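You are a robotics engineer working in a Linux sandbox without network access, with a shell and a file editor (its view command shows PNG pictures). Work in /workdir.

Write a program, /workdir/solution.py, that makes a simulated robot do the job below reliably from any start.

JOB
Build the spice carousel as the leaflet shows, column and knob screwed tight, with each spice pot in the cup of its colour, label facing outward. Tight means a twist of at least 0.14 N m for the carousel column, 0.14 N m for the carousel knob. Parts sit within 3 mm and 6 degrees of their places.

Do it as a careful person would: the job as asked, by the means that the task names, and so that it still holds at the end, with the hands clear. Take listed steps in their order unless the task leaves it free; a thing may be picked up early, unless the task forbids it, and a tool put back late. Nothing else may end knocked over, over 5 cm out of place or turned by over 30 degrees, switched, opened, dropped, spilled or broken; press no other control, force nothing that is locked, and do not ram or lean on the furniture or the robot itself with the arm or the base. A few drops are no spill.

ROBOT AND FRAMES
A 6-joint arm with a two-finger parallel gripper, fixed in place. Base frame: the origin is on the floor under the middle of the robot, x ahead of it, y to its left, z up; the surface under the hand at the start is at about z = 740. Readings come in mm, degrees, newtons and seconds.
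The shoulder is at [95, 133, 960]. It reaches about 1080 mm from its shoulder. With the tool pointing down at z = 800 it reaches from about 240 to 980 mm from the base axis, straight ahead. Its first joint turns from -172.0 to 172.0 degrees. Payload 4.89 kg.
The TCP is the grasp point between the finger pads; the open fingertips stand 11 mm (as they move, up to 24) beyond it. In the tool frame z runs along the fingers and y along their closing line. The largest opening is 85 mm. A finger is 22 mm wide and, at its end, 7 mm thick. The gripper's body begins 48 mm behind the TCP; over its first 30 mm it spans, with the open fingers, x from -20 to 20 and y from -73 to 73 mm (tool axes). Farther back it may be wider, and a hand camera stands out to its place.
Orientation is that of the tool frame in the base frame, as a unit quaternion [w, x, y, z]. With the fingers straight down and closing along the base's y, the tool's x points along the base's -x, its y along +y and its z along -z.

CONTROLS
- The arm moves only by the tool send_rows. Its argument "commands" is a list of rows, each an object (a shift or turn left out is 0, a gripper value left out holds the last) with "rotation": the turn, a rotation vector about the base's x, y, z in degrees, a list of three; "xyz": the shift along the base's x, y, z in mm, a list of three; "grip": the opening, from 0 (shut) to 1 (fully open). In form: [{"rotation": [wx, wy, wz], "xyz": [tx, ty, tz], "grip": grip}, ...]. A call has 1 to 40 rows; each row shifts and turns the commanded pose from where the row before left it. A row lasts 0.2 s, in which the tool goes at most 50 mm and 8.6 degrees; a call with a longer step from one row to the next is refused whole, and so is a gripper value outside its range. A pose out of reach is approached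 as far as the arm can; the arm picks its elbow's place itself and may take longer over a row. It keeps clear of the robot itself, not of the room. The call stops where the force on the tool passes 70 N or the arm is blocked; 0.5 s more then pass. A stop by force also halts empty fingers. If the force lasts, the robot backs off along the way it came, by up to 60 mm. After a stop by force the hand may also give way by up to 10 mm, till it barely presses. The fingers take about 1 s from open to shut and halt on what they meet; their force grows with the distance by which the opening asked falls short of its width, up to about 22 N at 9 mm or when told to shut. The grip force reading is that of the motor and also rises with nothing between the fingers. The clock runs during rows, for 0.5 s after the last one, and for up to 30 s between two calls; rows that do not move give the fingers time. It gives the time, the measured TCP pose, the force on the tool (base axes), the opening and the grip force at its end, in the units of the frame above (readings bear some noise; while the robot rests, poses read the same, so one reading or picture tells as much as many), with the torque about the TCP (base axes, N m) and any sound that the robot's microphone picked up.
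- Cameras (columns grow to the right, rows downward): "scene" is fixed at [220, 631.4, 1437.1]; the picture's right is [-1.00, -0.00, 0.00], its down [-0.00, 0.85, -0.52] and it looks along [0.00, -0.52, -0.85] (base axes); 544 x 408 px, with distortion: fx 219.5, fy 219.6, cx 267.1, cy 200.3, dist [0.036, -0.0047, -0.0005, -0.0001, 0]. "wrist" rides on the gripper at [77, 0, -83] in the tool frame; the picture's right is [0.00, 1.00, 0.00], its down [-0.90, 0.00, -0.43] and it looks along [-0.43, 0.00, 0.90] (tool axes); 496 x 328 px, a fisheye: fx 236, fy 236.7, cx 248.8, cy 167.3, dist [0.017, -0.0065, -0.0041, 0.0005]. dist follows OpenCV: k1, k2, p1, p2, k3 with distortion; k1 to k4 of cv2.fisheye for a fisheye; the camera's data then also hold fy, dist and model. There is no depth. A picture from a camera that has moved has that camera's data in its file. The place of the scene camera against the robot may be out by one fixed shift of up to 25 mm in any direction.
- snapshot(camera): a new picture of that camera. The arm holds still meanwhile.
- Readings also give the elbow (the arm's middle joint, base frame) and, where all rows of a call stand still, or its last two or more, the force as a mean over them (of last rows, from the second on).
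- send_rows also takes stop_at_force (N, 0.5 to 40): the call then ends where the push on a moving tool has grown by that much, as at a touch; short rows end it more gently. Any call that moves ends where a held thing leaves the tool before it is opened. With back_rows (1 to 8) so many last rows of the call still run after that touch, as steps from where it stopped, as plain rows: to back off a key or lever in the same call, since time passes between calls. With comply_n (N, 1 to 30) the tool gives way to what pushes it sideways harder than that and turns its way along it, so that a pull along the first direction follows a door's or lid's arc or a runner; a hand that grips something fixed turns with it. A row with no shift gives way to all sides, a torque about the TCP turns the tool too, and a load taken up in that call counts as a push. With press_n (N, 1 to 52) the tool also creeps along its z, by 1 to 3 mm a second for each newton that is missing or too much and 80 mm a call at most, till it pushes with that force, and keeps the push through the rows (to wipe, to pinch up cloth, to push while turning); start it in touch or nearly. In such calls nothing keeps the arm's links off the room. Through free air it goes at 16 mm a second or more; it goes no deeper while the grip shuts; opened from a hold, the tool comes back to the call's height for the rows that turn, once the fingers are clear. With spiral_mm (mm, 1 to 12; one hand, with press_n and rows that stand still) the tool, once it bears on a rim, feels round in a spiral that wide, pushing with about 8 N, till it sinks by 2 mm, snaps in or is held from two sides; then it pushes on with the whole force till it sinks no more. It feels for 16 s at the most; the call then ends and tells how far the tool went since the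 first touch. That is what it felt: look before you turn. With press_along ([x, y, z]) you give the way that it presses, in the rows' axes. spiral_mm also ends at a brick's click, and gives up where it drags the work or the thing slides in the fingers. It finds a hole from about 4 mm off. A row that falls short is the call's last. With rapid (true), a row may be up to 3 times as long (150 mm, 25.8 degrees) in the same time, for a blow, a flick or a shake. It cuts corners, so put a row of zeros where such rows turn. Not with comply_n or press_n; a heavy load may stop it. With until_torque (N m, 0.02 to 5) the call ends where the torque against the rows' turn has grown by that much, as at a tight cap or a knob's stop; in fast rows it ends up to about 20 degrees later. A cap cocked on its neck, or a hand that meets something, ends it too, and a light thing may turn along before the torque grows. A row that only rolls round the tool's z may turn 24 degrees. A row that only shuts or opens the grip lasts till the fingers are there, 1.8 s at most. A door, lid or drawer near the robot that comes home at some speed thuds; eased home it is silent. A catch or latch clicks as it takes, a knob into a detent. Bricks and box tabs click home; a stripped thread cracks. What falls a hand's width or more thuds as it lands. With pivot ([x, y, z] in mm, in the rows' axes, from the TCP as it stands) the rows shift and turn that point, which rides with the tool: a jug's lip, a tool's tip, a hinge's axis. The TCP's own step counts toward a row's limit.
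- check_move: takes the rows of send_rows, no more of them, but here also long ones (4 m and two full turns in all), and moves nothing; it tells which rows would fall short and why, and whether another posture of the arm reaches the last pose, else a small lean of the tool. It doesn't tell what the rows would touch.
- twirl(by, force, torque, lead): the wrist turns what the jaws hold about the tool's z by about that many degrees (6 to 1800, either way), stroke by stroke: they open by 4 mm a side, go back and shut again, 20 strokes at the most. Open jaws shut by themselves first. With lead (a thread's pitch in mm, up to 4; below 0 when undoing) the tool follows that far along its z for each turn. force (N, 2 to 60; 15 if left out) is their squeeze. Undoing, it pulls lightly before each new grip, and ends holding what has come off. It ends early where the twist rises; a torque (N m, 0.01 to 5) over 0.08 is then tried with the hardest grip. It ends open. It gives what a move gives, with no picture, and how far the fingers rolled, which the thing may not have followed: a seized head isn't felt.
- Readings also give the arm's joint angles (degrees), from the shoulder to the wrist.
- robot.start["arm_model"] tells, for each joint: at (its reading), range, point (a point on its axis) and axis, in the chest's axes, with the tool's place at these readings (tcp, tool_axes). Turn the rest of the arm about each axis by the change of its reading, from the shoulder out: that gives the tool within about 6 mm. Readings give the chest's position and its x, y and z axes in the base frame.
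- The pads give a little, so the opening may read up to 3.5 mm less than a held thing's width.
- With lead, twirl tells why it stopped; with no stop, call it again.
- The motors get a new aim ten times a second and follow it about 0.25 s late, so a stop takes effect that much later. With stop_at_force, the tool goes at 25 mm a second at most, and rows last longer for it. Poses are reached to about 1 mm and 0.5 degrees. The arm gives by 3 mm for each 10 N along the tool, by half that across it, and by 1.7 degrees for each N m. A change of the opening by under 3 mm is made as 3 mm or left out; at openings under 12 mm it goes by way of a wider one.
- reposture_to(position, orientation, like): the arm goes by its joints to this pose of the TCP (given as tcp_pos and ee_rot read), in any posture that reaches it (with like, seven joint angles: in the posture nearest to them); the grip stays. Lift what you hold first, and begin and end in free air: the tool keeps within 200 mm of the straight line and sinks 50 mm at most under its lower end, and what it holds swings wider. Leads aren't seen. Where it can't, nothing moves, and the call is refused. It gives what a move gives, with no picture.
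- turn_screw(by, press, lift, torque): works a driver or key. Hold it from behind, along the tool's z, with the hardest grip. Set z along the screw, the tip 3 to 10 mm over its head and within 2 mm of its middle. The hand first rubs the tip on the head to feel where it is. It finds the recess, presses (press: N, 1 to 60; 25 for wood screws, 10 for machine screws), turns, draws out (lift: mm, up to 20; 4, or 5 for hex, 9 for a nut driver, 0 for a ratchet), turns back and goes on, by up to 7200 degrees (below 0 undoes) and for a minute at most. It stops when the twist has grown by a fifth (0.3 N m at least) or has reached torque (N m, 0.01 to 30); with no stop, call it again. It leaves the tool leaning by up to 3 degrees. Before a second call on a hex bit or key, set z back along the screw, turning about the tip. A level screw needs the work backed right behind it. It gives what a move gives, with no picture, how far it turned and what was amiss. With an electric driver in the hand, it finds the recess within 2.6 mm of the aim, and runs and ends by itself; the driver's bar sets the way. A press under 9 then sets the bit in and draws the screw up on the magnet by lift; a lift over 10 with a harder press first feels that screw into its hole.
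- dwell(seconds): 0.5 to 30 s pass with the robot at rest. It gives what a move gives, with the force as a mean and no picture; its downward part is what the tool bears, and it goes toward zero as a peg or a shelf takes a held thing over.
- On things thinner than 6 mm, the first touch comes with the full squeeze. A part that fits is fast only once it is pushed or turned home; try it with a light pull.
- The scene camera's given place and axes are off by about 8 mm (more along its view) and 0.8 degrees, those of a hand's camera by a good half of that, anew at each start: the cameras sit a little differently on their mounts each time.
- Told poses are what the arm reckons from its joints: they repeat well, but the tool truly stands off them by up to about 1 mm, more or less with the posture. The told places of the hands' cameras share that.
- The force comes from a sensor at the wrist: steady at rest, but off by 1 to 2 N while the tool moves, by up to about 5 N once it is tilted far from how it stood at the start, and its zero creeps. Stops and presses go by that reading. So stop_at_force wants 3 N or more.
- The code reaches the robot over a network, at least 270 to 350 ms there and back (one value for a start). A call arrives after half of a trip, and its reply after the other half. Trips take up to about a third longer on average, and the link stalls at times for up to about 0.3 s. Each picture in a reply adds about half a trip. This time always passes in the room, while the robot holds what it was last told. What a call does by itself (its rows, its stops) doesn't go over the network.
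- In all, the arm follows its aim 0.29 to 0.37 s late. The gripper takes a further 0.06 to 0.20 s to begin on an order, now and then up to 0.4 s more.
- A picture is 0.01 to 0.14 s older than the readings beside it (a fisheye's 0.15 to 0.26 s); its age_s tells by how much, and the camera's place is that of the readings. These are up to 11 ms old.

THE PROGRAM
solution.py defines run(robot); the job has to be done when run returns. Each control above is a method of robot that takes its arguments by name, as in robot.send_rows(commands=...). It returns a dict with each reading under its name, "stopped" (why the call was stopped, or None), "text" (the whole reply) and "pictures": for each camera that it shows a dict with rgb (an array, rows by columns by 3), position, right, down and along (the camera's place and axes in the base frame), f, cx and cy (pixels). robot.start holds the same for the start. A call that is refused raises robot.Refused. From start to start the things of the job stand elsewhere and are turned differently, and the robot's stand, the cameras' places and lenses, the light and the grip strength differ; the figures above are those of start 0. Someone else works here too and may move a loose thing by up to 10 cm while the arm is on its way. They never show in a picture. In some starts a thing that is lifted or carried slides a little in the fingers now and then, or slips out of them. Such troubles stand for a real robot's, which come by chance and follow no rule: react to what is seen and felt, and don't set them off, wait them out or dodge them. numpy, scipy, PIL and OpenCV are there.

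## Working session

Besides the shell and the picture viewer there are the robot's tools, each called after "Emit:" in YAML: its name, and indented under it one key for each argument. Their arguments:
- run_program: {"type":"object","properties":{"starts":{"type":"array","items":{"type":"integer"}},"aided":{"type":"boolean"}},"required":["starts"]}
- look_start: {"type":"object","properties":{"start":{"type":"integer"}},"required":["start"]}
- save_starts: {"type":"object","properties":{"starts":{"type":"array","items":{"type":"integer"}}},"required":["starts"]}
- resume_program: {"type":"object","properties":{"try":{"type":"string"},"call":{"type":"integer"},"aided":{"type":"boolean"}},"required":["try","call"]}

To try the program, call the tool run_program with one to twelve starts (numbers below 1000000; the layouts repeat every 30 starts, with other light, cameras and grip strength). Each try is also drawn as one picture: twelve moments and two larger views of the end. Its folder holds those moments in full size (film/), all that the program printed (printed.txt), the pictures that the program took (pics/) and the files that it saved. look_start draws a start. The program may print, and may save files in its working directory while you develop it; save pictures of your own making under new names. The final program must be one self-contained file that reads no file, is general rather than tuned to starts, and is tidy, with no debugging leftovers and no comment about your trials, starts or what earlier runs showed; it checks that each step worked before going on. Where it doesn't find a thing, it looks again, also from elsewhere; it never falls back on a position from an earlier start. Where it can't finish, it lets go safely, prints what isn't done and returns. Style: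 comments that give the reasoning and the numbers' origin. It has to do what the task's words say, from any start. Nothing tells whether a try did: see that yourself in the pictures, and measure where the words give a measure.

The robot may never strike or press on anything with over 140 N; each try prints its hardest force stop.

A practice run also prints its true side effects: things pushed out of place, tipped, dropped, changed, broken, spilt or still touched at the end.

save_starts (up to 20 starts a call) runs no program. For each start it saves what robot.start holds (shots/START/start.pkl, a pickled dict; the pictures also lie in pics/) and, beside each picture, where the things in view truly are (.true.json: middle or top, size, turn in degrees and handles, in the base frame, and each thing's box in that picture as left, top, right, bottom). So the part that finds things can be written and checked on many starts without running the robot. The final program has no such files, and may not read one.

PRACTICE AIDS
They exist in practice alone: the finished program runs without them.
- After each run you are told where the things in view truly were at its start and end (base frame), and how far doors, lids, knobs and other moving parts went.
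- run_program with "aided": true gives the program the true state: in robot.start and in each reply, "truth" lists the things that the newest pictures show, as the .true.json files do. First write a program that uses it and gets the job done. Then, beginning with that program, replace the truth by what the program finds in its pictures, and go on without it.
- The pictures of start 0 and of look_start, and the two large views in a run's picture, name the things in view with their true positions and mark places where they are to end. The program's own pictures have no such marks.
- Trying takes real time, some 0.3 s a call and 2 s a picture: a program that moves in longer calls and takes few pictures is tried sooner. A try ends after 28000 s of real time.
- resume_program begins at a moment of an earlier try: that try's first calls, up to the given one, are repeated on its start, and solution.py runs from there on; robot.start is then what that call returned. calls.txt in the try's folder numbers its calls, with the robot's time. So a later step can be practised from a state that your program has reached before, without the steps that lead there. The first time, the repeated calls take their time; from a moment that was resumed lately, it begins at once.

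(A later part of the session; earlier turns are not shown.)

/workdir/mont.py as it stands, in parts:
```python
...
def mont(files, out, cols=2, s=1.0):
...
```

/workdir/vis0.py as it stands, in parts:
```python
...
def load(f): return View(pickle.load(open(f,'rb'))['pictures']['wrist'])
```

Emit:
run_program:
  starts: [0]
  aided: true

```text
start 0: the program ran to its end; ended at 11 s after 11 calls; force stops 0; side effects: none; picture: runs/012_start0/film.png
truly, at the start (base frame, mm): carousel base middle [421.0, 301.0, 773.0], turned -45.0 degrees; thrust bearing middle [156.0, 582.0, 744.0], turned -158.0 degrees; black carousel wheel middle [216.0, 362.0, 755.0], turned -72.0 degrees; chilli pot middle [308.0, 596.0, 777.0], turned 51.0 degrees; curry pot middle [584.0, -79.0, 777.0], turned -144.0 degrees; pepper pot middle [83.0, 505.0, 777.0], turned -100.0 degrees; salt pot middle [723.0, -108.0, 777.0], turned -9.0 degrees; thrust bearing middle [736.0, 3.0, 744.0], turned 130.0 degrees; white carousel wheel middle [458.0, 91.0, 755.0], turned -25.0 degrees; five spice pot middle [715.0, 100.0, 777.0], turned 100.0 degrees; garlic pot middle [-28.0, 475.0, 777.0], turned -55.0 degrees; cumin pot middle [226.0, 632.0, 777.0], turned -45.0 degrees; ginger pot middle [633.0, 172.0, 777.0], turned -158.0 degrees; carousel column middle [576.0, 227.0, 801.0], turned -23.0 degrees; carousel knob middle [360.0, 467.0, 758.0], turned -84.0 degrees
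truly, at the end (base frame, mm): carousel base middle [421.0, 301.0, 773.0], turned -45.0 degrees; thrust bearing middle [156.0, 582.0, 744.0], turned -158.0 degrees; black carousel wheel middle [216.0, 362.0, 755.0], turned -72.0 degrees; chilli pot middle [308.0, 596.0, 777.0], turned 51.0 degrees; curry pot middle [584.0, -79.0, 777.0], turned -144.0 degrees; pepper pot middle [83.0, 505.0, 777.0], turned -100.0 degrees; salt pot middle [723.0, -108.0, 777.0], turned -9.0 degrees; thrust bearing middle [736.0, 3.0, 744.0], turned 130.0 degrees; white carousel wheel middle [458.0, 91.0, 755.0], turned -25.0 degrees; five spice pot middle [715.0, 100.0, 777.0], turned 100.0 degrees; garlic pot middle [-28.0, 475.0, 777.0], turned -55.0 degrees; cumin pot middle [226.0, 632.0, 777.0], turned -45.0 degrees; ginger pot middle [633.0, 172.0, 777.0], turned -158.0 degrees; carousel column middle [576.0, 227.0, 801.0], turned -23.0 degrees; carousel knob middle [360.0, 467.0, 758.0], turned -84.0 degrees; leaflet middle [621.0, 439.0, 873.0], turned -42.0 degrees
reaches the last pose)", 'would fall short': "row 4, 5, 6 (row 4: the arm would meet the robot's body; short by 35.0 mm and 5.0 degrees; another posture of the arm reaches the last pose)", 'truth': [{'name': 'carousel base', 'centre': [421.0, 301.0, 773.0], 'size': [160.0, 160.0, 66.0], 'yaw': -45.0, 'tilt': 0, 'foot_top_z': [740.0, 806.0]}, {'name': 'thrust bearing', 'centre': [156.0, 582.0, 744.0], 'size': [36.0, 34.0, 9.0], 'yaw': -158.0, 'tilt': 0, 'foot_top_z': [740.0, 749.0]}, {'name': 'black carousel wheel', 'centre': [216.0, 362.0, 755.0], 'size': [194.0, 194.0, 30.0], 'yaw': -72.0, 'tilt': 0, 'foot_top_z': [740.0, 770.0]}, {'name': 'chilli pot', 'centre': [308.0, 596.0, 777.0], 'size': [44.0, 44.0, 74.0],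 'yaw': 51.0, 'tilt': 0, 'foot_top_z': [740.0, 814.0]}, {'name': 'curry pot', 'centre': [584.0, -79.0, 777.0], 'size': [44.0, 44.0, 74.0], 'yaw': -144.0, 'tilt': 0, 'foot_top_z': [740.0, 814.0]}, {'name': 'pepper pot', 'centre': [83.0, 505.0, 777.0], 'size': [44.0, 44.0, 74.0], 'yaw': -100.0, 'tilt': 0, 'foot_top_z': [740.0, 814.0]}, {'name': 'salt pot', 'centre': [723.0, -108.0, 777.0], 'size': [44.0, 44.0, 74.0], 'yaw': -9.0, 'tilt': 0, 'foot_top_z': [740.0, 814.0]}, {'name': 'thrust bearing', 'centre': [736.0, 3.0, 744.0], 'size': [36.0, 34.0, 9.0], 'yaw': 130.0, 'tilt': 0, 'foot_top_z': [740.0, 749.0]}, {'name': 'white carousel wheel', 'centre': [458.0, 91.0, 755.0], 'size': [194.0, 194.0, 30.0], 'yaw': -25.0, 'tilt': 0, 'foot_top_z': [740.0, 770.0]}, {'name': 'five spice pot', 'centre': [715.0, 100.0, 777.0], 'size': [44.0, 44.0, 74.0], 'yaw': 100.0, 'tilt': 0, 'foot_top_z': [740.0, 814.0]}, {'name': 'garlic pot', 'centre': [-28.0, 475.0, 777.0], 'size': [44.0, 44.0, 74.0], 'yaw': -55.0, 'tilt': 0, 'foot_top_z': [740.0, 814.0]}, {'name': 'cumin pot', 'centre': [226.0, 632.0, 777.0], 'size': [44.0, 44.0, 74.0], 'yaw': -45.0, 'tilt': 0, 'foot_top_z': [740.0, 814.0]}, {'name': 'ginger pot', 'centre': [633.0, 172.0, 777.0], 'size': [44.0, 44.0, 74.0], 'yaw': -158.0, 'tilt': 0, 'foot_top_z': [740.0, 814.0]}, {'name': 'carousel column', 'centre': [576.0, 227.0, 801.0], 'size': [26.0, 26.0, 123.0], 'yaw': -23.0, 'tilt': 0, 'foot_top_z': [740.0, 863.0]}, {'name': 'carousel knob', 'centre': [360.0, 467.0, 758.0], 'size': [30.0, 30.0, 36.0], 'yaw': -84.0, 'tilt': 0, 'foot_top_z': [740.0, 776.0]}, {'name': 'leaflet', 'centre': [621.0, 439.0, 873.0], 'size': [420.0, 193.0, 265.0], 'yaw': -42.0, 'tilt': 0, 'foot_top_z': [740.0, 1005.0]}], 'pictures': {}}
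```

```bash
cd /workdir; cut -c1-700 runs/012*/printed.txt
```

```text
time: 10.1
tcp_pos: [241.8, 367.6, 1060.1]
ee_rot: [0.057, -0.518, 0.853, 0.036]
ft_force: [-0.1, 0.8, -0.1]
ft_torque: [-0.11, -0.03, 0.0]
width: 85.2
grasp_force: 0.0
joint angles: [42.9, -17.9, 0.0, 119.2, 108.6, 87.3, -19.5]
elbow: [-40.0, -83.9, 1363.9]
out of reach, approached as far as the arm can: row 4 (row 4: the arm would meet the robot's body; short by 35.0 mm and 5.0 degrees)
joints allow a turn about the tool's z of: [190.0, -150.0]
chest position: [-0.2, 0.1, 960.1]
chest axes: [[1.0, 0.0001, 0.0], [-0.0001, 1.0, 0.0], [0.0, 0.0, 1.0]] dict_keys(['stopped', 'text', 'time', 'tcp_pos', 'ee_rot', 'ft_force', 'ft_torque', 'width', 'grasp_force', 'joint angles', 'elbow', 'out of reach, approached as far as the arm can', "joints allow a turn about the tool's z of", 'chest position', 'chest axes', 'truth', 'pictures']) {'stopped': None, 'text': "would fall short: row 4, 5, 6 (row 4: the arm would meet the robot's body; short by 35.0 mm and 5.0 degrees; another posture of the arm reaches the last pose)", 'would fall short': "row 4, 5, 6 (row 4: the arm would meet the robot's body; short by 35.0 mm and 5.0 degrees; another posture of the arm reaches the last pos
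```

```bash
cd /workdir && ls -la && cat collect.py && cat lib0.py && cat cam.py
```

```text
total 76
drwxr-xr-x  8 agent agent 4096 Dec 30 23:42 .
drwxr-xr-x 22 root  root  4096 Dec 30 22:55 ..
-rw-r--r--  1 agent agent  272 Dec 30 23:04 cal5.npy
-rw-r--r--  1 agent agent  608 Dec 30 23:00 cam.py
-rw-r--r--  1 agent agent 3244 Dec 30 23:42 collect.py
-rw-r--r--  1 agent agent 1988 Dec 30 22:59 lay.py
-rw-r--r--  1 agent agent 1998 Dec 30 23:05 lib0.py
-rw-r--r--  1 agent agent  582 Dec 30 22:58 mont.py
drwxr-xr-x  2 agent agent 4096 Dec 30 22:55 pics
drwxr-xr-x 14 agent agent 4096 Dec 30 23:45 runs
drwxr-xr-x 32 agent agent 4096 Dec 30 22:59 shots
-rw-r--r--  1 agent agent  277 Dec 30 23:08 snaps.py
-rw-r--r--  1 agent agent 3324 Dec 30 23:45 solution.py
drwxr-xr-x  2 agent agent 4096 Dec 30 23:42 src
drwxr-xr-x  3 agent agent 4096 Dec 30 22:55 start0
-rw-r--r--  1 agent agent 1354 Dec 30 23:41 t.py
drwxr-xr-x  2 agent agent 4096 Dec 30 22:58 v
-rw-r--r--  1 agent agent 1821 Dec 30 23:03 vis0.py
import numpy as np, cv2, math, pickle
from scipy.spatial.transform import Rotation as Rot
def unit(v): return np.asarray(v,float)/np.linalg.norm(v)
def Rz(a): return Rot.from_euler('z',a,degrees=True).as_matrix()
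def ori(yaw,pitch=0): return Rz(yaw)@Rot.from_euler('y',-pitch,degrees=True).as_matrix()@np.diag([-1.,1,-1])
def frame(p,z):
    w=p-242*z-[60,0,960]; j=math.atan2(w[1],w[0])-math.asin(134/math.hypot(w[0],w[1])); n=np.array([-math.sin(j),math.cos(j),0])
    u=unit(np.cross(n,z)); return np.column_stack([u,np.cross(z,u),z]),np.linalg.norm(w+100*u-134*n)
def roll(p,R):
    M=frame(p,R[:,2])[0].T@R; return math.degrees(math.atan2(M[1,0],M[0,0]))
def run(robot):
    S=dict(p=np.array(robot.start['tcp_pos']),R=np.array(robot.start['arm_model']['tool_axes']).T,n=0,last=robot.start)
    def go(p,R=None,grip=None):
        p=np.array(p,float); p0,R0=S['p'],S['R']; R=R0 if R is None else R
        r0,r1=roll(p0,R0),roll(p,R)
        n=max(1,math.ceil(np.linalg.norm(p-p0)/45),math.ceil(abs(r1-r0)/7))
        while True:
            P=[p0+(p-p0)*k/n for k in range(n+1)]
            Rs=[frame(P[k],unit(R0[:,2]+(R[:,2]-R0[:,2])*k/n))[0]@Rz(r0+(r1-r0)*k/n) for k in range(n+1)]
            W=[Rot.from_matrix(b@a.T).as_rotvec(degrees=True) for a,b in zip(Rs,Rs[1:])]
            if max(np.linalg.norm(w) for w in W)<8.5: break
            n+=1
        rows=[{'xyz':list((p-p0)/n),'rotation':list(w)} for w in W]+[{},{}]
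        if grip is not None: rows[0]['grip']=grip/85
        while rows:
            S['last']=robot.send_rows(commands=rows[:40]); rows=rows[40:]
            if S['last']['stopped']: print('STOP',S['last']['stopped'],p); raise SystemExit
        S['p'],S['R']=p,R
    def snap(tag):
        r=robot.snapshot(camera='wrist'); S['n']+=1
        pickle.dump(dict(r,tcp_pos=S['last']['tcp_pos'],width=S['last']['width'],ee_rot=S['last']['ee_rot']),open(f"snap_{S['n']:03d}_{tag}.pkl",'wb')); return r
    T={}
    def note(r):
        for t in r['truth']: T[t['name']+(str(int(t['centre'][1]>t['centre'][0])) if 'bear' in t['name'] else '')]=t
    note(robot.start)
    go([*S['p'][:2],1060])
    for az in (10,45,80):
        go([60+430*math.cos(math.radians(az)),430*math.sin(math.radians(az)),1060],ori(az,8)); note(snap('first'))
    B=np.array(T['carousel base']['centre'][:2]); u=np.array([-.7071,.7071]); v=np.array([.7071,.7071])
    def pull(p,R):
        p=np.array(p,float)
        while frame(p,R[:,2])[1]>795: p[:2]-=10*unit(p[:2]-[60,0])
        return p
    for db,As in ((140,(400,130,-130,-400)),(-130,(-400,-130,130,400))):
        for a in As:
            R=ori(45); go(pull([*(B+u*a+v*db),1050],R),R); note(snap('survey'))
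    go([*(B-v*30),1050])
    for yaw,pitch in ((45,0),(-45,0),(135,0),(45,25)):
        R=ori(yaw,pitch); go(np.array([*B,760])-R[:,2]*160,R); note(snap('cal'))
    go([*B,940],ori(45))
    for n,z in (('carousel column',890),('carousel knob',845),('thrust bearing0',845),('thrust bearing1',845),('chilli pot',850),('five spice pot',850),('black carousel wheel',845)):
        c=np.array(T[n]['centre'][:2]); R=ori(math.degrees(math.atan2(c[1],c[0]-60)))
        go([*(B-v*100),940]); p=pull([*c,940],R); go(p,R,60); go([*p[:2],z]); note(snap(n.replace(' ','_'))); go(p)
import numpy as np, cv2, json, pickle, math
from scipy.spatial.transform import Rotation as Rot
def qR(q): return Rot.from_quat([q[1],q[2],q[3],q[0]]).as_matrix()
def Rz(a): return Rot.from_euler('z',a,degrees=True).as_matrix()
DOWN=np.diag([-1.,1,-1])
def ori(yaw,pitch=0):
    # pitch>0: fingers lean forward (away from the camera's side)
    return Rz(yaw)@Rot.from_euler('y',-pitch,degrees=True).as_matrix()@DOWN
CAM=np.array([77.,0,-83])
class Arm:
    def __init__(s,robot):
        s.r=robot; s.last=robot.start; s.p=np.array(s.last['tcp_pos'],float); s.R=qR(s.last['ee_rot']); s.n=0; s.log=[]
    def took(s,r):
        s.last=r; return r
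    def sync(s):
        s.p=np.array(s.last['tcp_pos'],float); s.R=qR(s.last['ee_rot'])
    def go(s,p=None,R=None,grip=None,step=45,rstep=8,**kw):
        p=s.p if p is None else np.array(p,float); R=s.R if R is None else R
        d=p-s.p; w=Rot.from_matrix(R@s.R.T).as_rotvec(degrees=True)
        n=max(1,math.ceil(np.linalg.norm(d)/step),math.ceil(np.linalg.norm(w)/rstep))
        row={'xyz':list(map(float,d/n)),'rotation':list(map(float,w/n))}
        if grip is not None: row['grip']=grip
        while n>0:
            r=s.took(s.r.send_rows(commands=[row]*min(n,40),**kw)); n-=40
            if r['stopped']: break
        if r['stopped']: print('STOP',r['stopped']); s.sync()
        else: s.p=p; s.R=R
        return r
    def snap(s,tag='',cam='wrist'):
        r=s.r.snapshot(camera=cam); s.n+=1
        pickle.dump({k:v for k,v in r.items()},open(f'snap_{s.n:03d}_{tag}.pkl','wb'))
        return r
def brief(tag,r):
    known=('time','tcp_pos','ee_rot','ft_force','ft_torque','width','grasp_force','joint angles','elbow','chest','joints allow')
    extra=[l for l in r['text'].split('\n') if not l.startswith(known)]
    print(tag,r['time'],r['tcp_pos'],'F',r['ft_force'],'T',r['ft_torque'],'w',r['width'],r['grasp_force'],'j7',r['joint angles'][6],r['stopped'],extra)
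def yaw_of(R): return math.degrees(math.atan2(-R[1,0],-R[0,0]))
import numpy as np, cv2, pickle, glob
def project(pic,P):
    P=np.asarray(P,float); d=P-pic['position']
    x=d@pic['right']; y=d@pic['down']; z=d@pic['along']; k=pic['dist']
    if pic['model']=='fisheye':
        r=np.hypot(x,y)+1e-9; th=np.arctan2(r,z); t2=th*th
        s=th*(1+t2*(k[0]+t2*(k[1]+t2*(k[2]+t2*k[3]))))/r
        u,v=x*s,y*s
    else:
        x=x/z;y=y/z;r2=x*x+y*y; s=1+r2*(k[0]+r2*(k[1]+r2*k[4]))
        u=x*s+2*k[2]*x*y+k[3]*(r2+2*x*x); v=y*s+k[2]*(r2+2*y*y)+2*k[3]*x*y
    return np.stack([pic['cx']+pic['f']*u,pic['cy']+pic['fy']*v],-1)
def load(f): return pickle.load(open(f,'rb'))
```

```bash
cd /workdir && cat vis0.py && cat lay.py && cat mont.py snaps.py && ls shots/0 shots/0/pics && cat shots/0/pics/*wrist.true.json | head -80
```

```text
import numpy as np, cv2, pickle, glob
from scipy.spatial.transform import Rotation as Rot
from scipy.optimize import least_squares
class View:
    def __init__(s,pic):
        s.pic=pic; s.img=pic['rgb'].astype(np.float32)
        s.p0=np.array(pic['position'],float); R=np.array([pic['right'],pic['down'],pic['along']]).T
        u,_,vt=np.linalg.svd(R); s.R0=u@vt
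        s.set(np.zeros(6))
    def set(s,cal):
        s.p=s.p0+s.R0@cal[:3]; s.R=s.R0@Rot.from_rotvec(cal[3:6],degrees=True).as_matrix(); s.fs=1+(cal[6]*0.01 if len(cal)>6 else 0)
    def project(s,P):
        d=(np.asarray(P,float)-s.p)@s.R; x,y,z=d[...,0],d[...,1],d[...,2]; pic=s.pic; k=pic['dist']
        r=np.hypot(x,y)+1e-9; th=np.arctan2(r,z); t2=th*th
        q=s.fs*th*(1+t2*(k[0]+t2*(k[1]+t2*(k[2]+t2*k[3]))))/r
        return np.stack([pic['cx']+pic['f']*x*q,pic['cy']+pic['fy']*y*q],-1)
    def sample(s,uv,interp=cv2.INTER_CUBIC):
        uv=uv.astype(np.float32); return cv2.remap(s.img,uv[...,0],uv[...,1],interp)
def circ(c,r,z,a):
    return np.stack([c[0]+r*np.cos(a),c[1]+r*np.sin(a),z+0*a],-1)
def edges(v,P,Pn,w=3):
    uv=v.project(P); t=v.project(Pn)-uv; t/=np.linalg.norm(t,axis=1)[:,None]; n=np.stack([t[:,1],-t[:,0]],1)
    s=np.arange(-w-1,w+1.01,0.25)
    prof=sum(v.sample(uv[:,None]+n[:,None]*s[None,:,None]+k*t[:,None]) for k in (-1,0,1))/3
    g=np.linalg.norm(prof[:,4:]-prof[:,:-4],axis=2); s=s[2:-2]
    i=np.clip(g.argmax(1),1,len(s)-2); j=np.arange(len(i))
    a,b,c=g[j,i-1],g[j,i],g[j,i+1]
    off=s[i]+0.25*np.clip((a-c)/(2*(a-2*b+c)-1e-6),-1,1)
    ok=(b>10)&(i>1)&(i<len(s)-2)&(uv[:,0]>4)&(uv[:,0]<491)&(uv[:,1]>4)&(uv[:,1]<205)|((b>10)&(i>1)&(i<len(s)-2)&(abs(uv[:,0]-249)<65)&(uv[:,1]<290)&(uv[:,1]>4))
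    return uv+n*off[:,None],n,ok
def load(f): return View(pickle.load(open(f,'rb'))['pictures']['wrist'])
import json,pickle,cv2,numpy as np
from mont import mont
ims=[]
col={'chilli':(0,0,255),'curry':(0,220,220),'pepper':(0,160,0),'salt':(255,0,0),'five':(0,128,255),'garlic':(160,0,160),'cumin':(160,160,0),'ginger':(200,130,255)}
for s in range(30):
    t=json.load(open(f'/workdir/shots/{s}/pics/000_scene.true.json'))['things']
    t2=json.load(open(f'/workdir/shots/{s}/pics/000_wrist.true.json'))['things']
    d=pickle.load(open(f'/workdir/shots/{s}/start.pkl','rb'))
    im=np.full((330,330,3),255,np.uint8)
    k=0.25
    P=lambda x,y:(int(250-y*k),int(280-x*k))
    cv2.circle(im,P(60,0),20,(0,0,0),1)
    for x in t+t2:
        c=x['centre'];n=x['name']
        if n=='leaflet':
            b=cv2.boxPoints(((c[0],c[1]),(420,193),x['yaw']))
            cv2.polylines(im,[np.array([P(*p) for p in b])],True,(0,0,0))
        else:
            cc=col.get(n.split()[0],(90,90,90))
            cv2.circle(im,P(c[0],c[1]),int(x['size'][0]/2*k),cc,-1 if 'pot' in n else 1)
            if 'pot' not in n: cv2.putText(im,n.split()[-1][:2] if 'wheel' not in n else n[0],P(c[0],c[1]),0,0.4,(0,0,255))
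    cv2.drawMarker(im,P(*d['tcp_pos'][:2]),(0,0,0),0,8)
    cv2.putText(im,str(s),(5,20),0,0.6,(0,0,0))
    ims.append(im)
    g={x['name']:x for x in t}
    b=np.array(g['carousel base']['centre'][:2])
    print(s,len(t),b,g['carousel base']['foot_top_z'], 'bw',(g['black carousel wheel']['centre'][:2]-b),'ww',g['white carousel wheel']['centre'][:2]-b, set((x['name'].split()[-1],tuple(x['size']),x['tilt']) for x in t) if s in (0,1,22) else '')
    p=np.array([x['centre'][:2] for x in t if x['name']!='leaflet']); r=np.array([x['size'][0]/2 for x in t if x['name']!='leaflet'])
    D=np.linalg.norm(p[:,None]-p[None],axis=2)-r[:,None]-r[None]+np.eye(len(p))*1e4
    print('    mingap',D.min().round(),'rmax',np.linalg.norm(p-[60,0],axis=1).max().round(),'rmin',np.linalg.norm(p-[60,0],axis=1).min().round(), d['pictures']['scene']['position'], d['chest position'])
mont(ims,'v/a.png',6)
import sys, cv2, numpy as np
def mont(files, out, cols=2, s=1.0):
    ims=[cv2.imread(f) if isinstance(f,str) else f for f in files]
    ims=[cv2.resize(i,None,fx=s,fy=s,interpolation=cv2.INTER_CUBIC) for i in ims]
    h=max(i.shape[0] for i in ims); w=max(i.shape[1] for i in ims)
    rows=(len(ims)+cols-1)//cols
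    M=np.zeros((rows*h,cols*w,3),np.uint8)
    for k,i in enumerate(ims):
        M[k//cols*h:k//cols*h+i.shape[0], k%cols*w:k%cols*w+i.shape[1]]=i
    cv2.imwrite(out,M)
if __name__=='__main__':
    mont(sys.argv[4:],sys.argv[1],int(sys.argv[2]),float(sys.argv[3]))
import sys
from cam import *
from mont import mont
fs=sorted(glob.glob(sys.argv[1]+'/snap*'))
ims=[load(f)['pictures']['wrist']['rgb'][...,::-1].copy() for f in fs]
for f,i in zip(fs,ims): cv2.putText(i,f.split('snap_')[1][:-4],(5,320),0,0.6,(0,255,255))
mont(ims,'v/a.png',4)
shots/0:
pics
start.pkl

shots/0/pics:
000_scene.json
000_scene.png
000_scene.true.json
000_wrist.json
000_wrist.png
000_wrist.true.json
{"time_s": 0.0, "things": [{"name": "carousel base", "centre": [421.0, 301.0, 773.0], "size": [160.0, 160.0, 66.0], "yaw": -45.0, "tilt": 0, "foot_top_z": [740.0, 806.0], "box": [363, 20, 452, 130]}, {"name": "thrust bearing", "centre": [156.0, 582.0, 744.0], "size": [36.0, 34.0, 9.0], "yaw": -158.0, "tilt": 0, "foot_top_z": [740.0, 749.0]}, {"name": "black carousel wheel", "centre": [216.0, 362.0, 755.0], "size": [194.0, 194.0, 30.0], "yaw": -72.0, "tilt": 0, "foot_top_z": [740.0, 770.0], "box": [365, -85, 501, 58]}, {"name": "chilli pot", "centre": [308.0, 596.0, 777.0], "size": [44.0, 44.0, 74.0], "yaw": 51.0, "tilt": 0, "foot_top_z": [740.0, 814.0], "box": [491, 42, 505, 68]}, {"name": "curry pot", "centre": [584.0, -79.0, 777.0], "size": [44.0, 44.0, 74.0], "yaw": -144.0, "tilt": 0, "foot_top_z": [740.0, 814.0], "box": [160, 156, 200, 204]}, {"name": "pepper pot", "centre": [83.0, 505.0, 777.0], "size": [44.0, 44.0, 74.0], "yaw": -100.0, "tilt": 0, "foot_top_z": [740.0, 814.0]}, {"name": "salt pot", "centre": [723.0, -108.0, 777.0], "size": [44.0, 44.0, 74.0], "yaw": -9.0, "tilt": 0, "foot_top_z":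 [740.0, 814.0], "box": [160, 223, 194, 268]}, {"name": "thrust bearing", "centre": [736.0, 3.0, 744.0], "size": [36.0, 34.0, 9.0], "yaw": 130.0, "tilt": 0, "foot_top_z": [740.0, 749.0], "box": [229, 230, 246, 247]}, {"name": "white carousel wheel", "centre": [458.0, 91.0, 755.0], "size": [194.0, 194.0, 30.0], "yaw": -25.0, "tilt": 0, "foot_top_z": [740.0, 770.0], "box": [226, 23, 358, 153]}, {"name": "five spice pot", "centre": [715.0, 100.0, 777.0], "size": [44.0, 44.0, 74.0], "yaw": 100.0, "tilt": 0, "foot_top_z": [740.0, 814.0], "box": [276, 220, 307, 265]}, {"name": "garlic pot", "centre": [-28.0, 475.0, 777.0], "size": [44.0, 44.0, 74.0], "yaw": -55.0, "tilt": 0, "foot_top_z": [740.0, 814.0]}, {"name": "cumin pot", "centre": [226.0, 632.0, 777.0], "size": [44.0, 44.0, 74.0], "yaw": -45.0, "tilt": 0, "foot_top_z": [740.0, 814.0]}, {"name": "ginger pot", "centre": [633.0, 172.0, 777.0], "size": [44.0, 44.0, 74.0], "yaw": -158.0, "tilt": 0, "foot_top_z": [740.0, 814.0], "box": [318, 181, 358, 215]}, {"name": "carousel column", "centre": [576.0, 227.0, 801.0], "size": [26.0, 26.0, 123.0], "yaw": -23.0, "tilt": 0, "foot_top_z": [740.0, 863.0], "box": [356, 155, 403, 204]}, {"name": "carousel knob", "centre": [360.0, 467.0, 758.0], "size": [30.0, 30.0, 36.0], "yaw": -84.0, "tilt": 0, "foot_top_z": [740.0, 776.0], "box": [462, 50, 489, 80]}]}
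```

```bash
cd /workdir && python3 snaps.py runs/011_start0 && python3 -c "
from mont import mont
mont(['start0/pics/000_scene.png','start0/pics/000_wrist.png'],'v/b.png',2,1.5)"; cat runs/011_start0/calls.txt | head -20; ls runs/011_start0
```

```text
1 1.7 s send_rows
2 3.5 s send_rows
3 3.8 s snapshot
4 6.6 s send_rows
5 6.9 s snapshot
6 8.8 s send_rows
7 9.1 s snapshot
8 12.1 s send_rows
9 12.4 s snapshot
10 15.2 s send_rows
11 15.5 s snapshot
12 18.4 s send_rows
13 18.7 s snapshot
14 21.4 s send_rows
15 21.8 s snapshot
16 24.6 s send_rows
17 24.9 s snapshot
18 27.7 s send_rows
19 28.0 s snapshot
20 30.8 s send_rows
calls.txt
film
film.png
pics
printed.txt
snap_001_first.pkl
snap_002_first.pkl
snap_003_first.pkl
snap_004_survey.pkl
snap_005_survey.pkl
snap_006_survey.pkl
snap_007_survey.pkl
snap_008_survey.pkl
snap_009_survey.pkl
snap_010_survey.pkl
snap_011_survey.pkl
snap_012_cal.pkl
snap_013_cal.pkl
snap_014_cal.pkl
snap_015_cal.pkl
snap_016_carousel_column.pkl
snap_017_carousel_knob.pkl
snap_018_thrust_bearing0.pkl
snap_019_thrust_bearing1.pkl
snap_020_chilli_pot.pkl
snap_021_five_spice_pot.pkl
snap_022_black_carousel_wheel.pkl
solution.py
```

View /workdir/v/a.png

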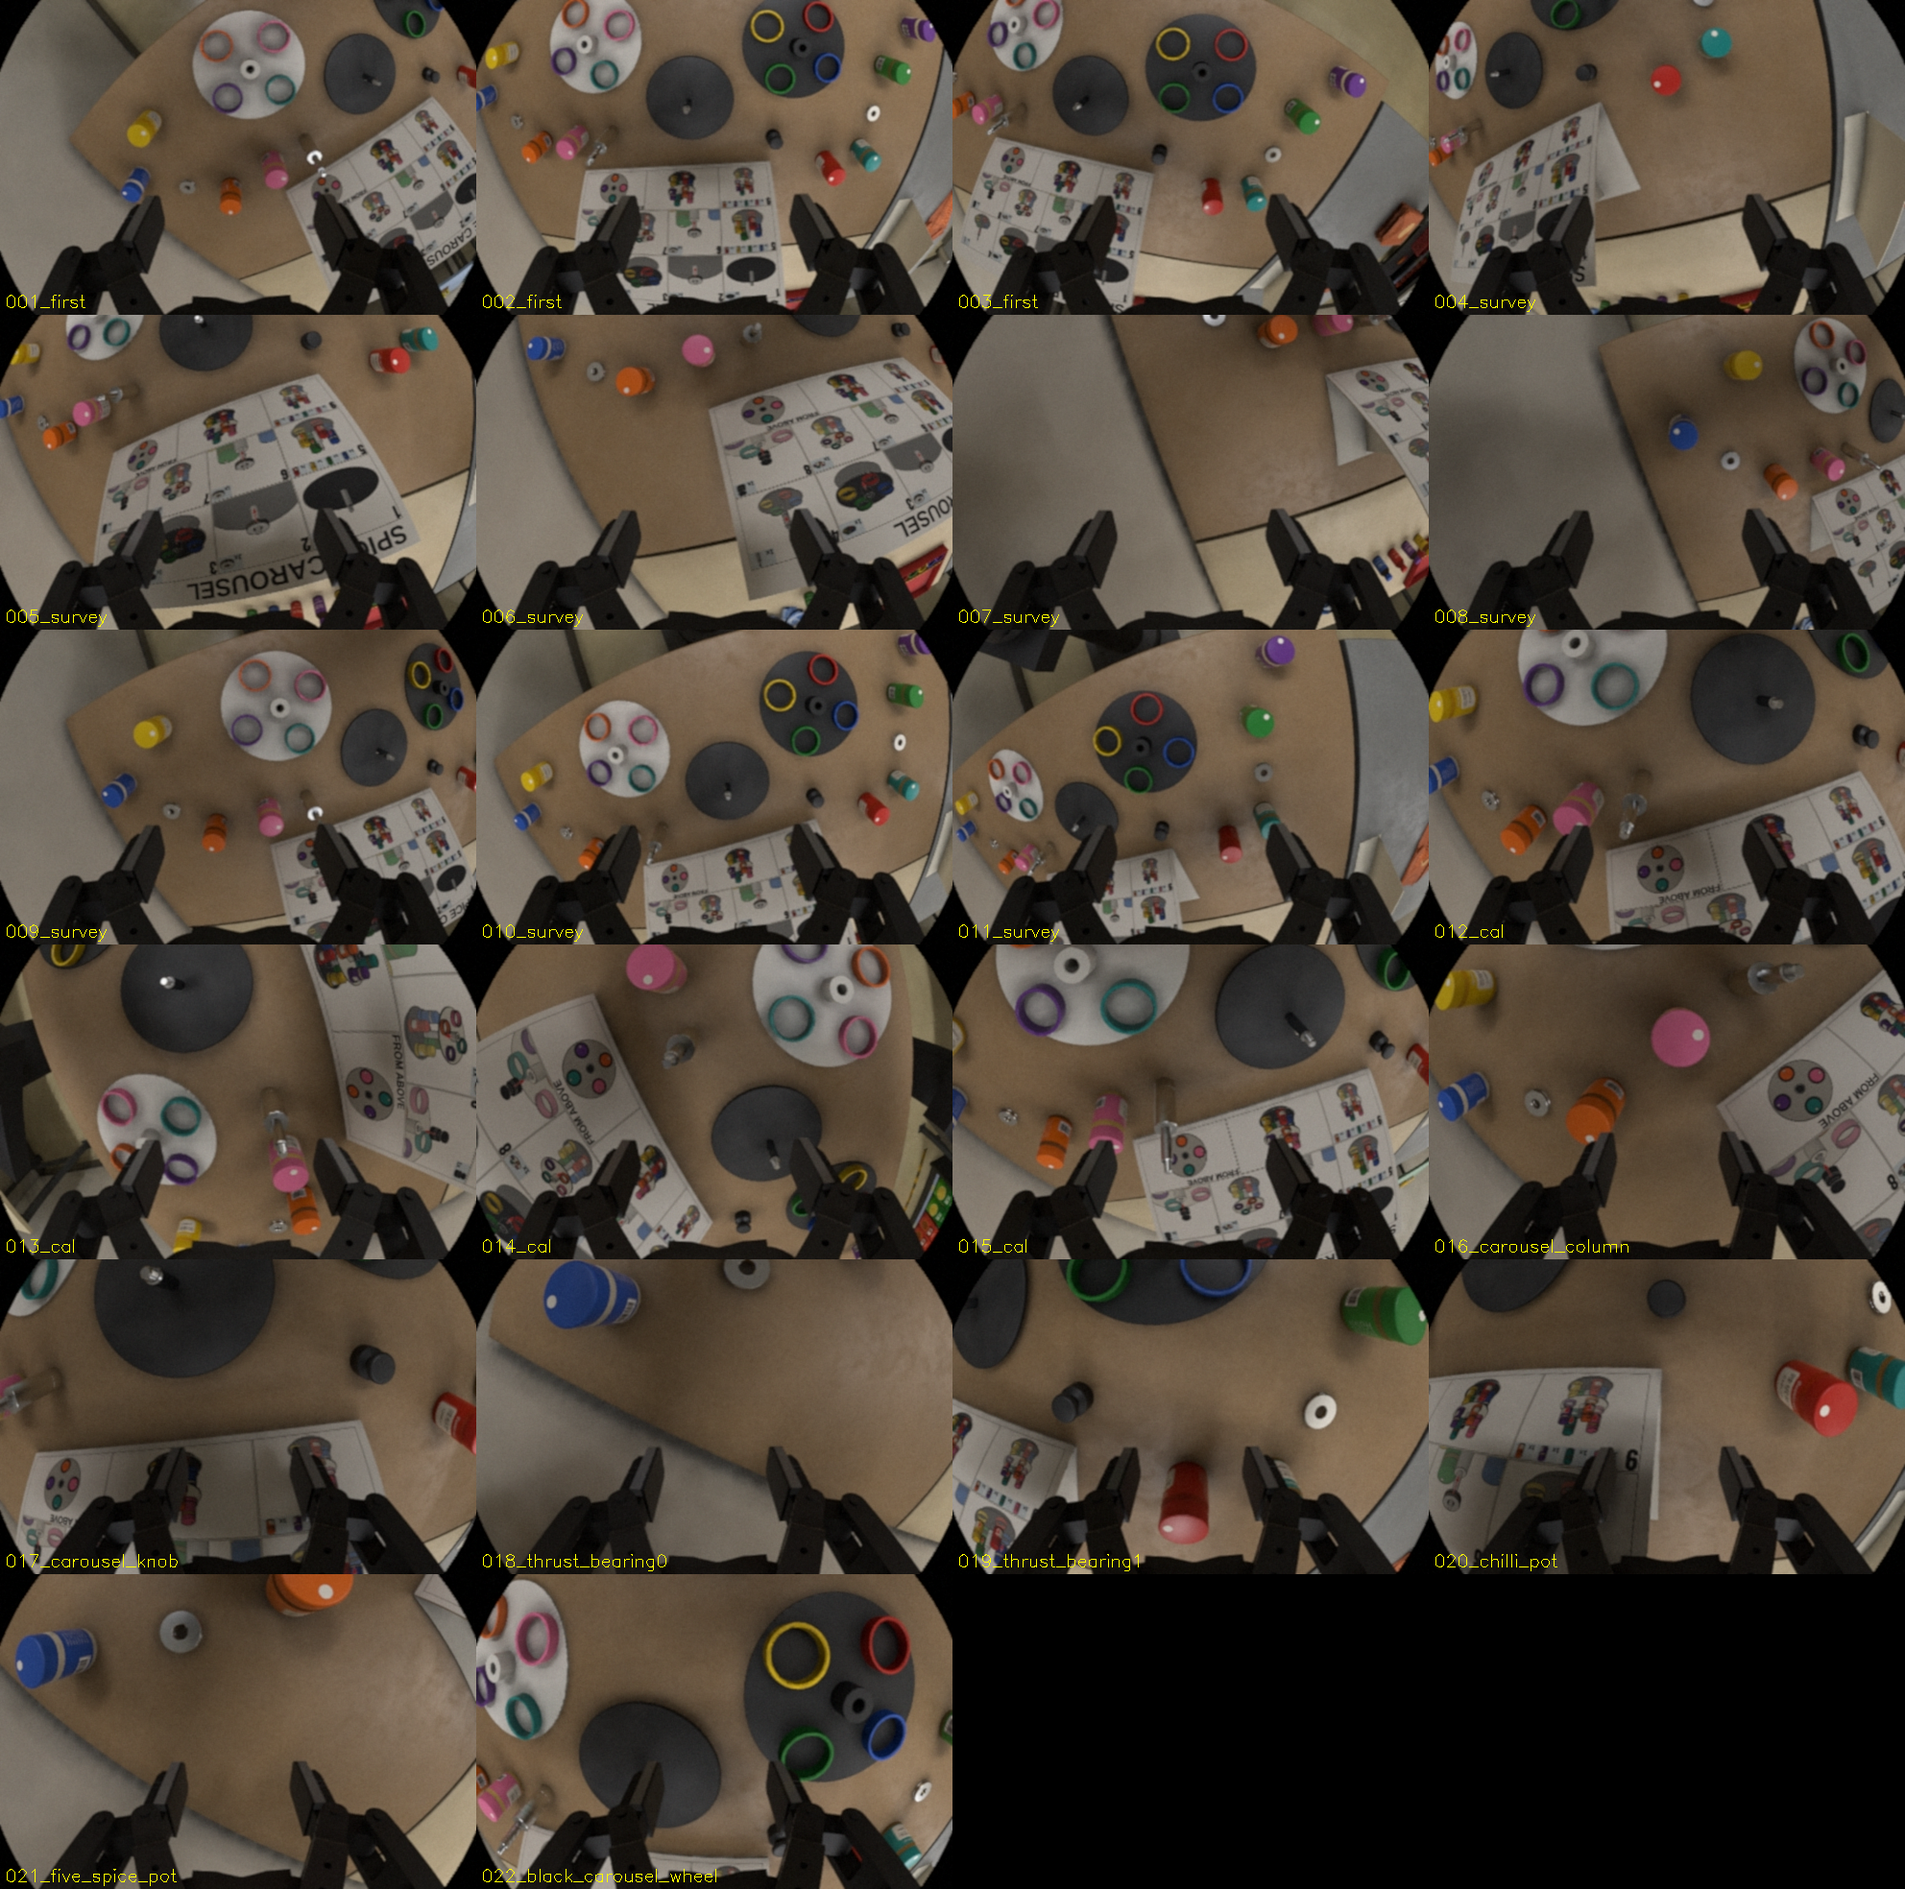

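View /workdir/v/b.png

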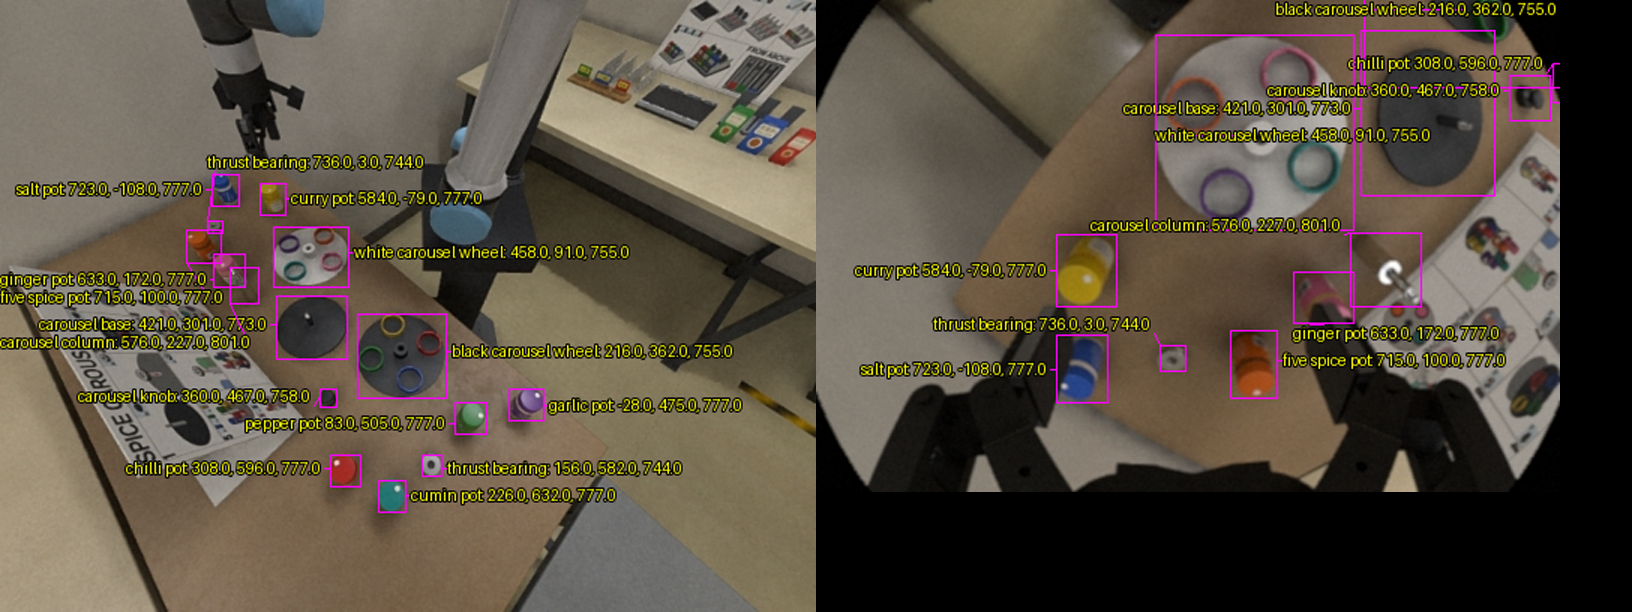

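```bash
cd /workdir && python3 -c "
from mont import mont
import pickle
ims=[pickle.load(open(f'shots/{s}/start.pkl','rb'))['pictures']['scene']['rgb'][...,::-1].copy() for s in range(30)]
mont(ims,'v/a.png',6,0.55)
d=pickle.load(open('shots/0/start.pkl','rb'))
print({k:v for k,v in d.items() if k not in ('pictures','text')})
print({k:v for k,v in d['pictures']['wrist'].items() if k!='rgb'})
"
```

```text
{'stopped': None, 'time': 0.0, 'tcp_pos': [495.5, 23.5, 1002.2], 'ee_rot': [0.001, 0.0, 1.0, 0.001], 'ft_force': [0.0, 0.0, 0.0], 'ft_torque': [0.0, 0.0, 0.0], 'width': 85.2, 'grasp_force': 0.1, 'joint angles': [-14.9, -7.1, 0.0, 117.6, 110.6, 89.9, -14.9], 'elbow': [11.0, 20.0, 1382.1], 'chest position': [-0.2, 0.1, 960.1], 'chest axes': [[1.0, 0.0, 0.0], [0.0, 1.0, 0.0], [0.0, 0.0, 1.0]], 'arm_model': {'at': [-14.86, -7.06, 0.0, 117.64, 110.61, 89.92, -14.9], 'range': [[-170.0, 170.0], [-95.0, 112.0], [0.0, 0.0], [2.0, 164.0], [-66.0, 273.0], [-170.0, 170.0], [-175.0, 175.0]], 'point': [[60.0, 0.0, 0.0], [95.4, 133.4, 0.0], [95.4, 133.4, 0.0], [11.3, 20.2, 421.8], [366.0, -73.9, 284.0], [398.6, 48.8, 284.0], [495.4, 23.3, 184.0]], 'axis': [[0.0, 0.0, 1.0], [0.2564, 0.9666, 0.0], [0.0, 0.0, 0.0], [0.2564, 0.9666, 0.0], [-0.2564, -0.9666, 0.0], [-0.9666, 0.2564, -0.0006], [0.0009, 0.0013, -1.0]], 'slides': [False, False, False, False, False, False, False], 'tcp': [495.5, 23.5, 42.0], 'tool_axes': [[-1.0, -0.0007, -0.0009], [-0.0007, 1.0, 0.0013], [0.0009, 0.0013, -1.0]]}}
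{'position': array([ 417.8,   21.7, 1085.5]), 'right': array([-0.0028,  1.    ,  0.0015]), 'down': array([0.9021, 0.0019, 0.4315]), 'along': array([ 0.4315,  0.0025, -0.9021]), 'f': 236.0, 'cx': 248.8, 'cy': 167.3, 'fy': 236.7, 'dist': array([ 0.017 , -0.0065, -0.0041,  0.0005]), 'model': 'fisheye', 'age_s': 0.211}
```

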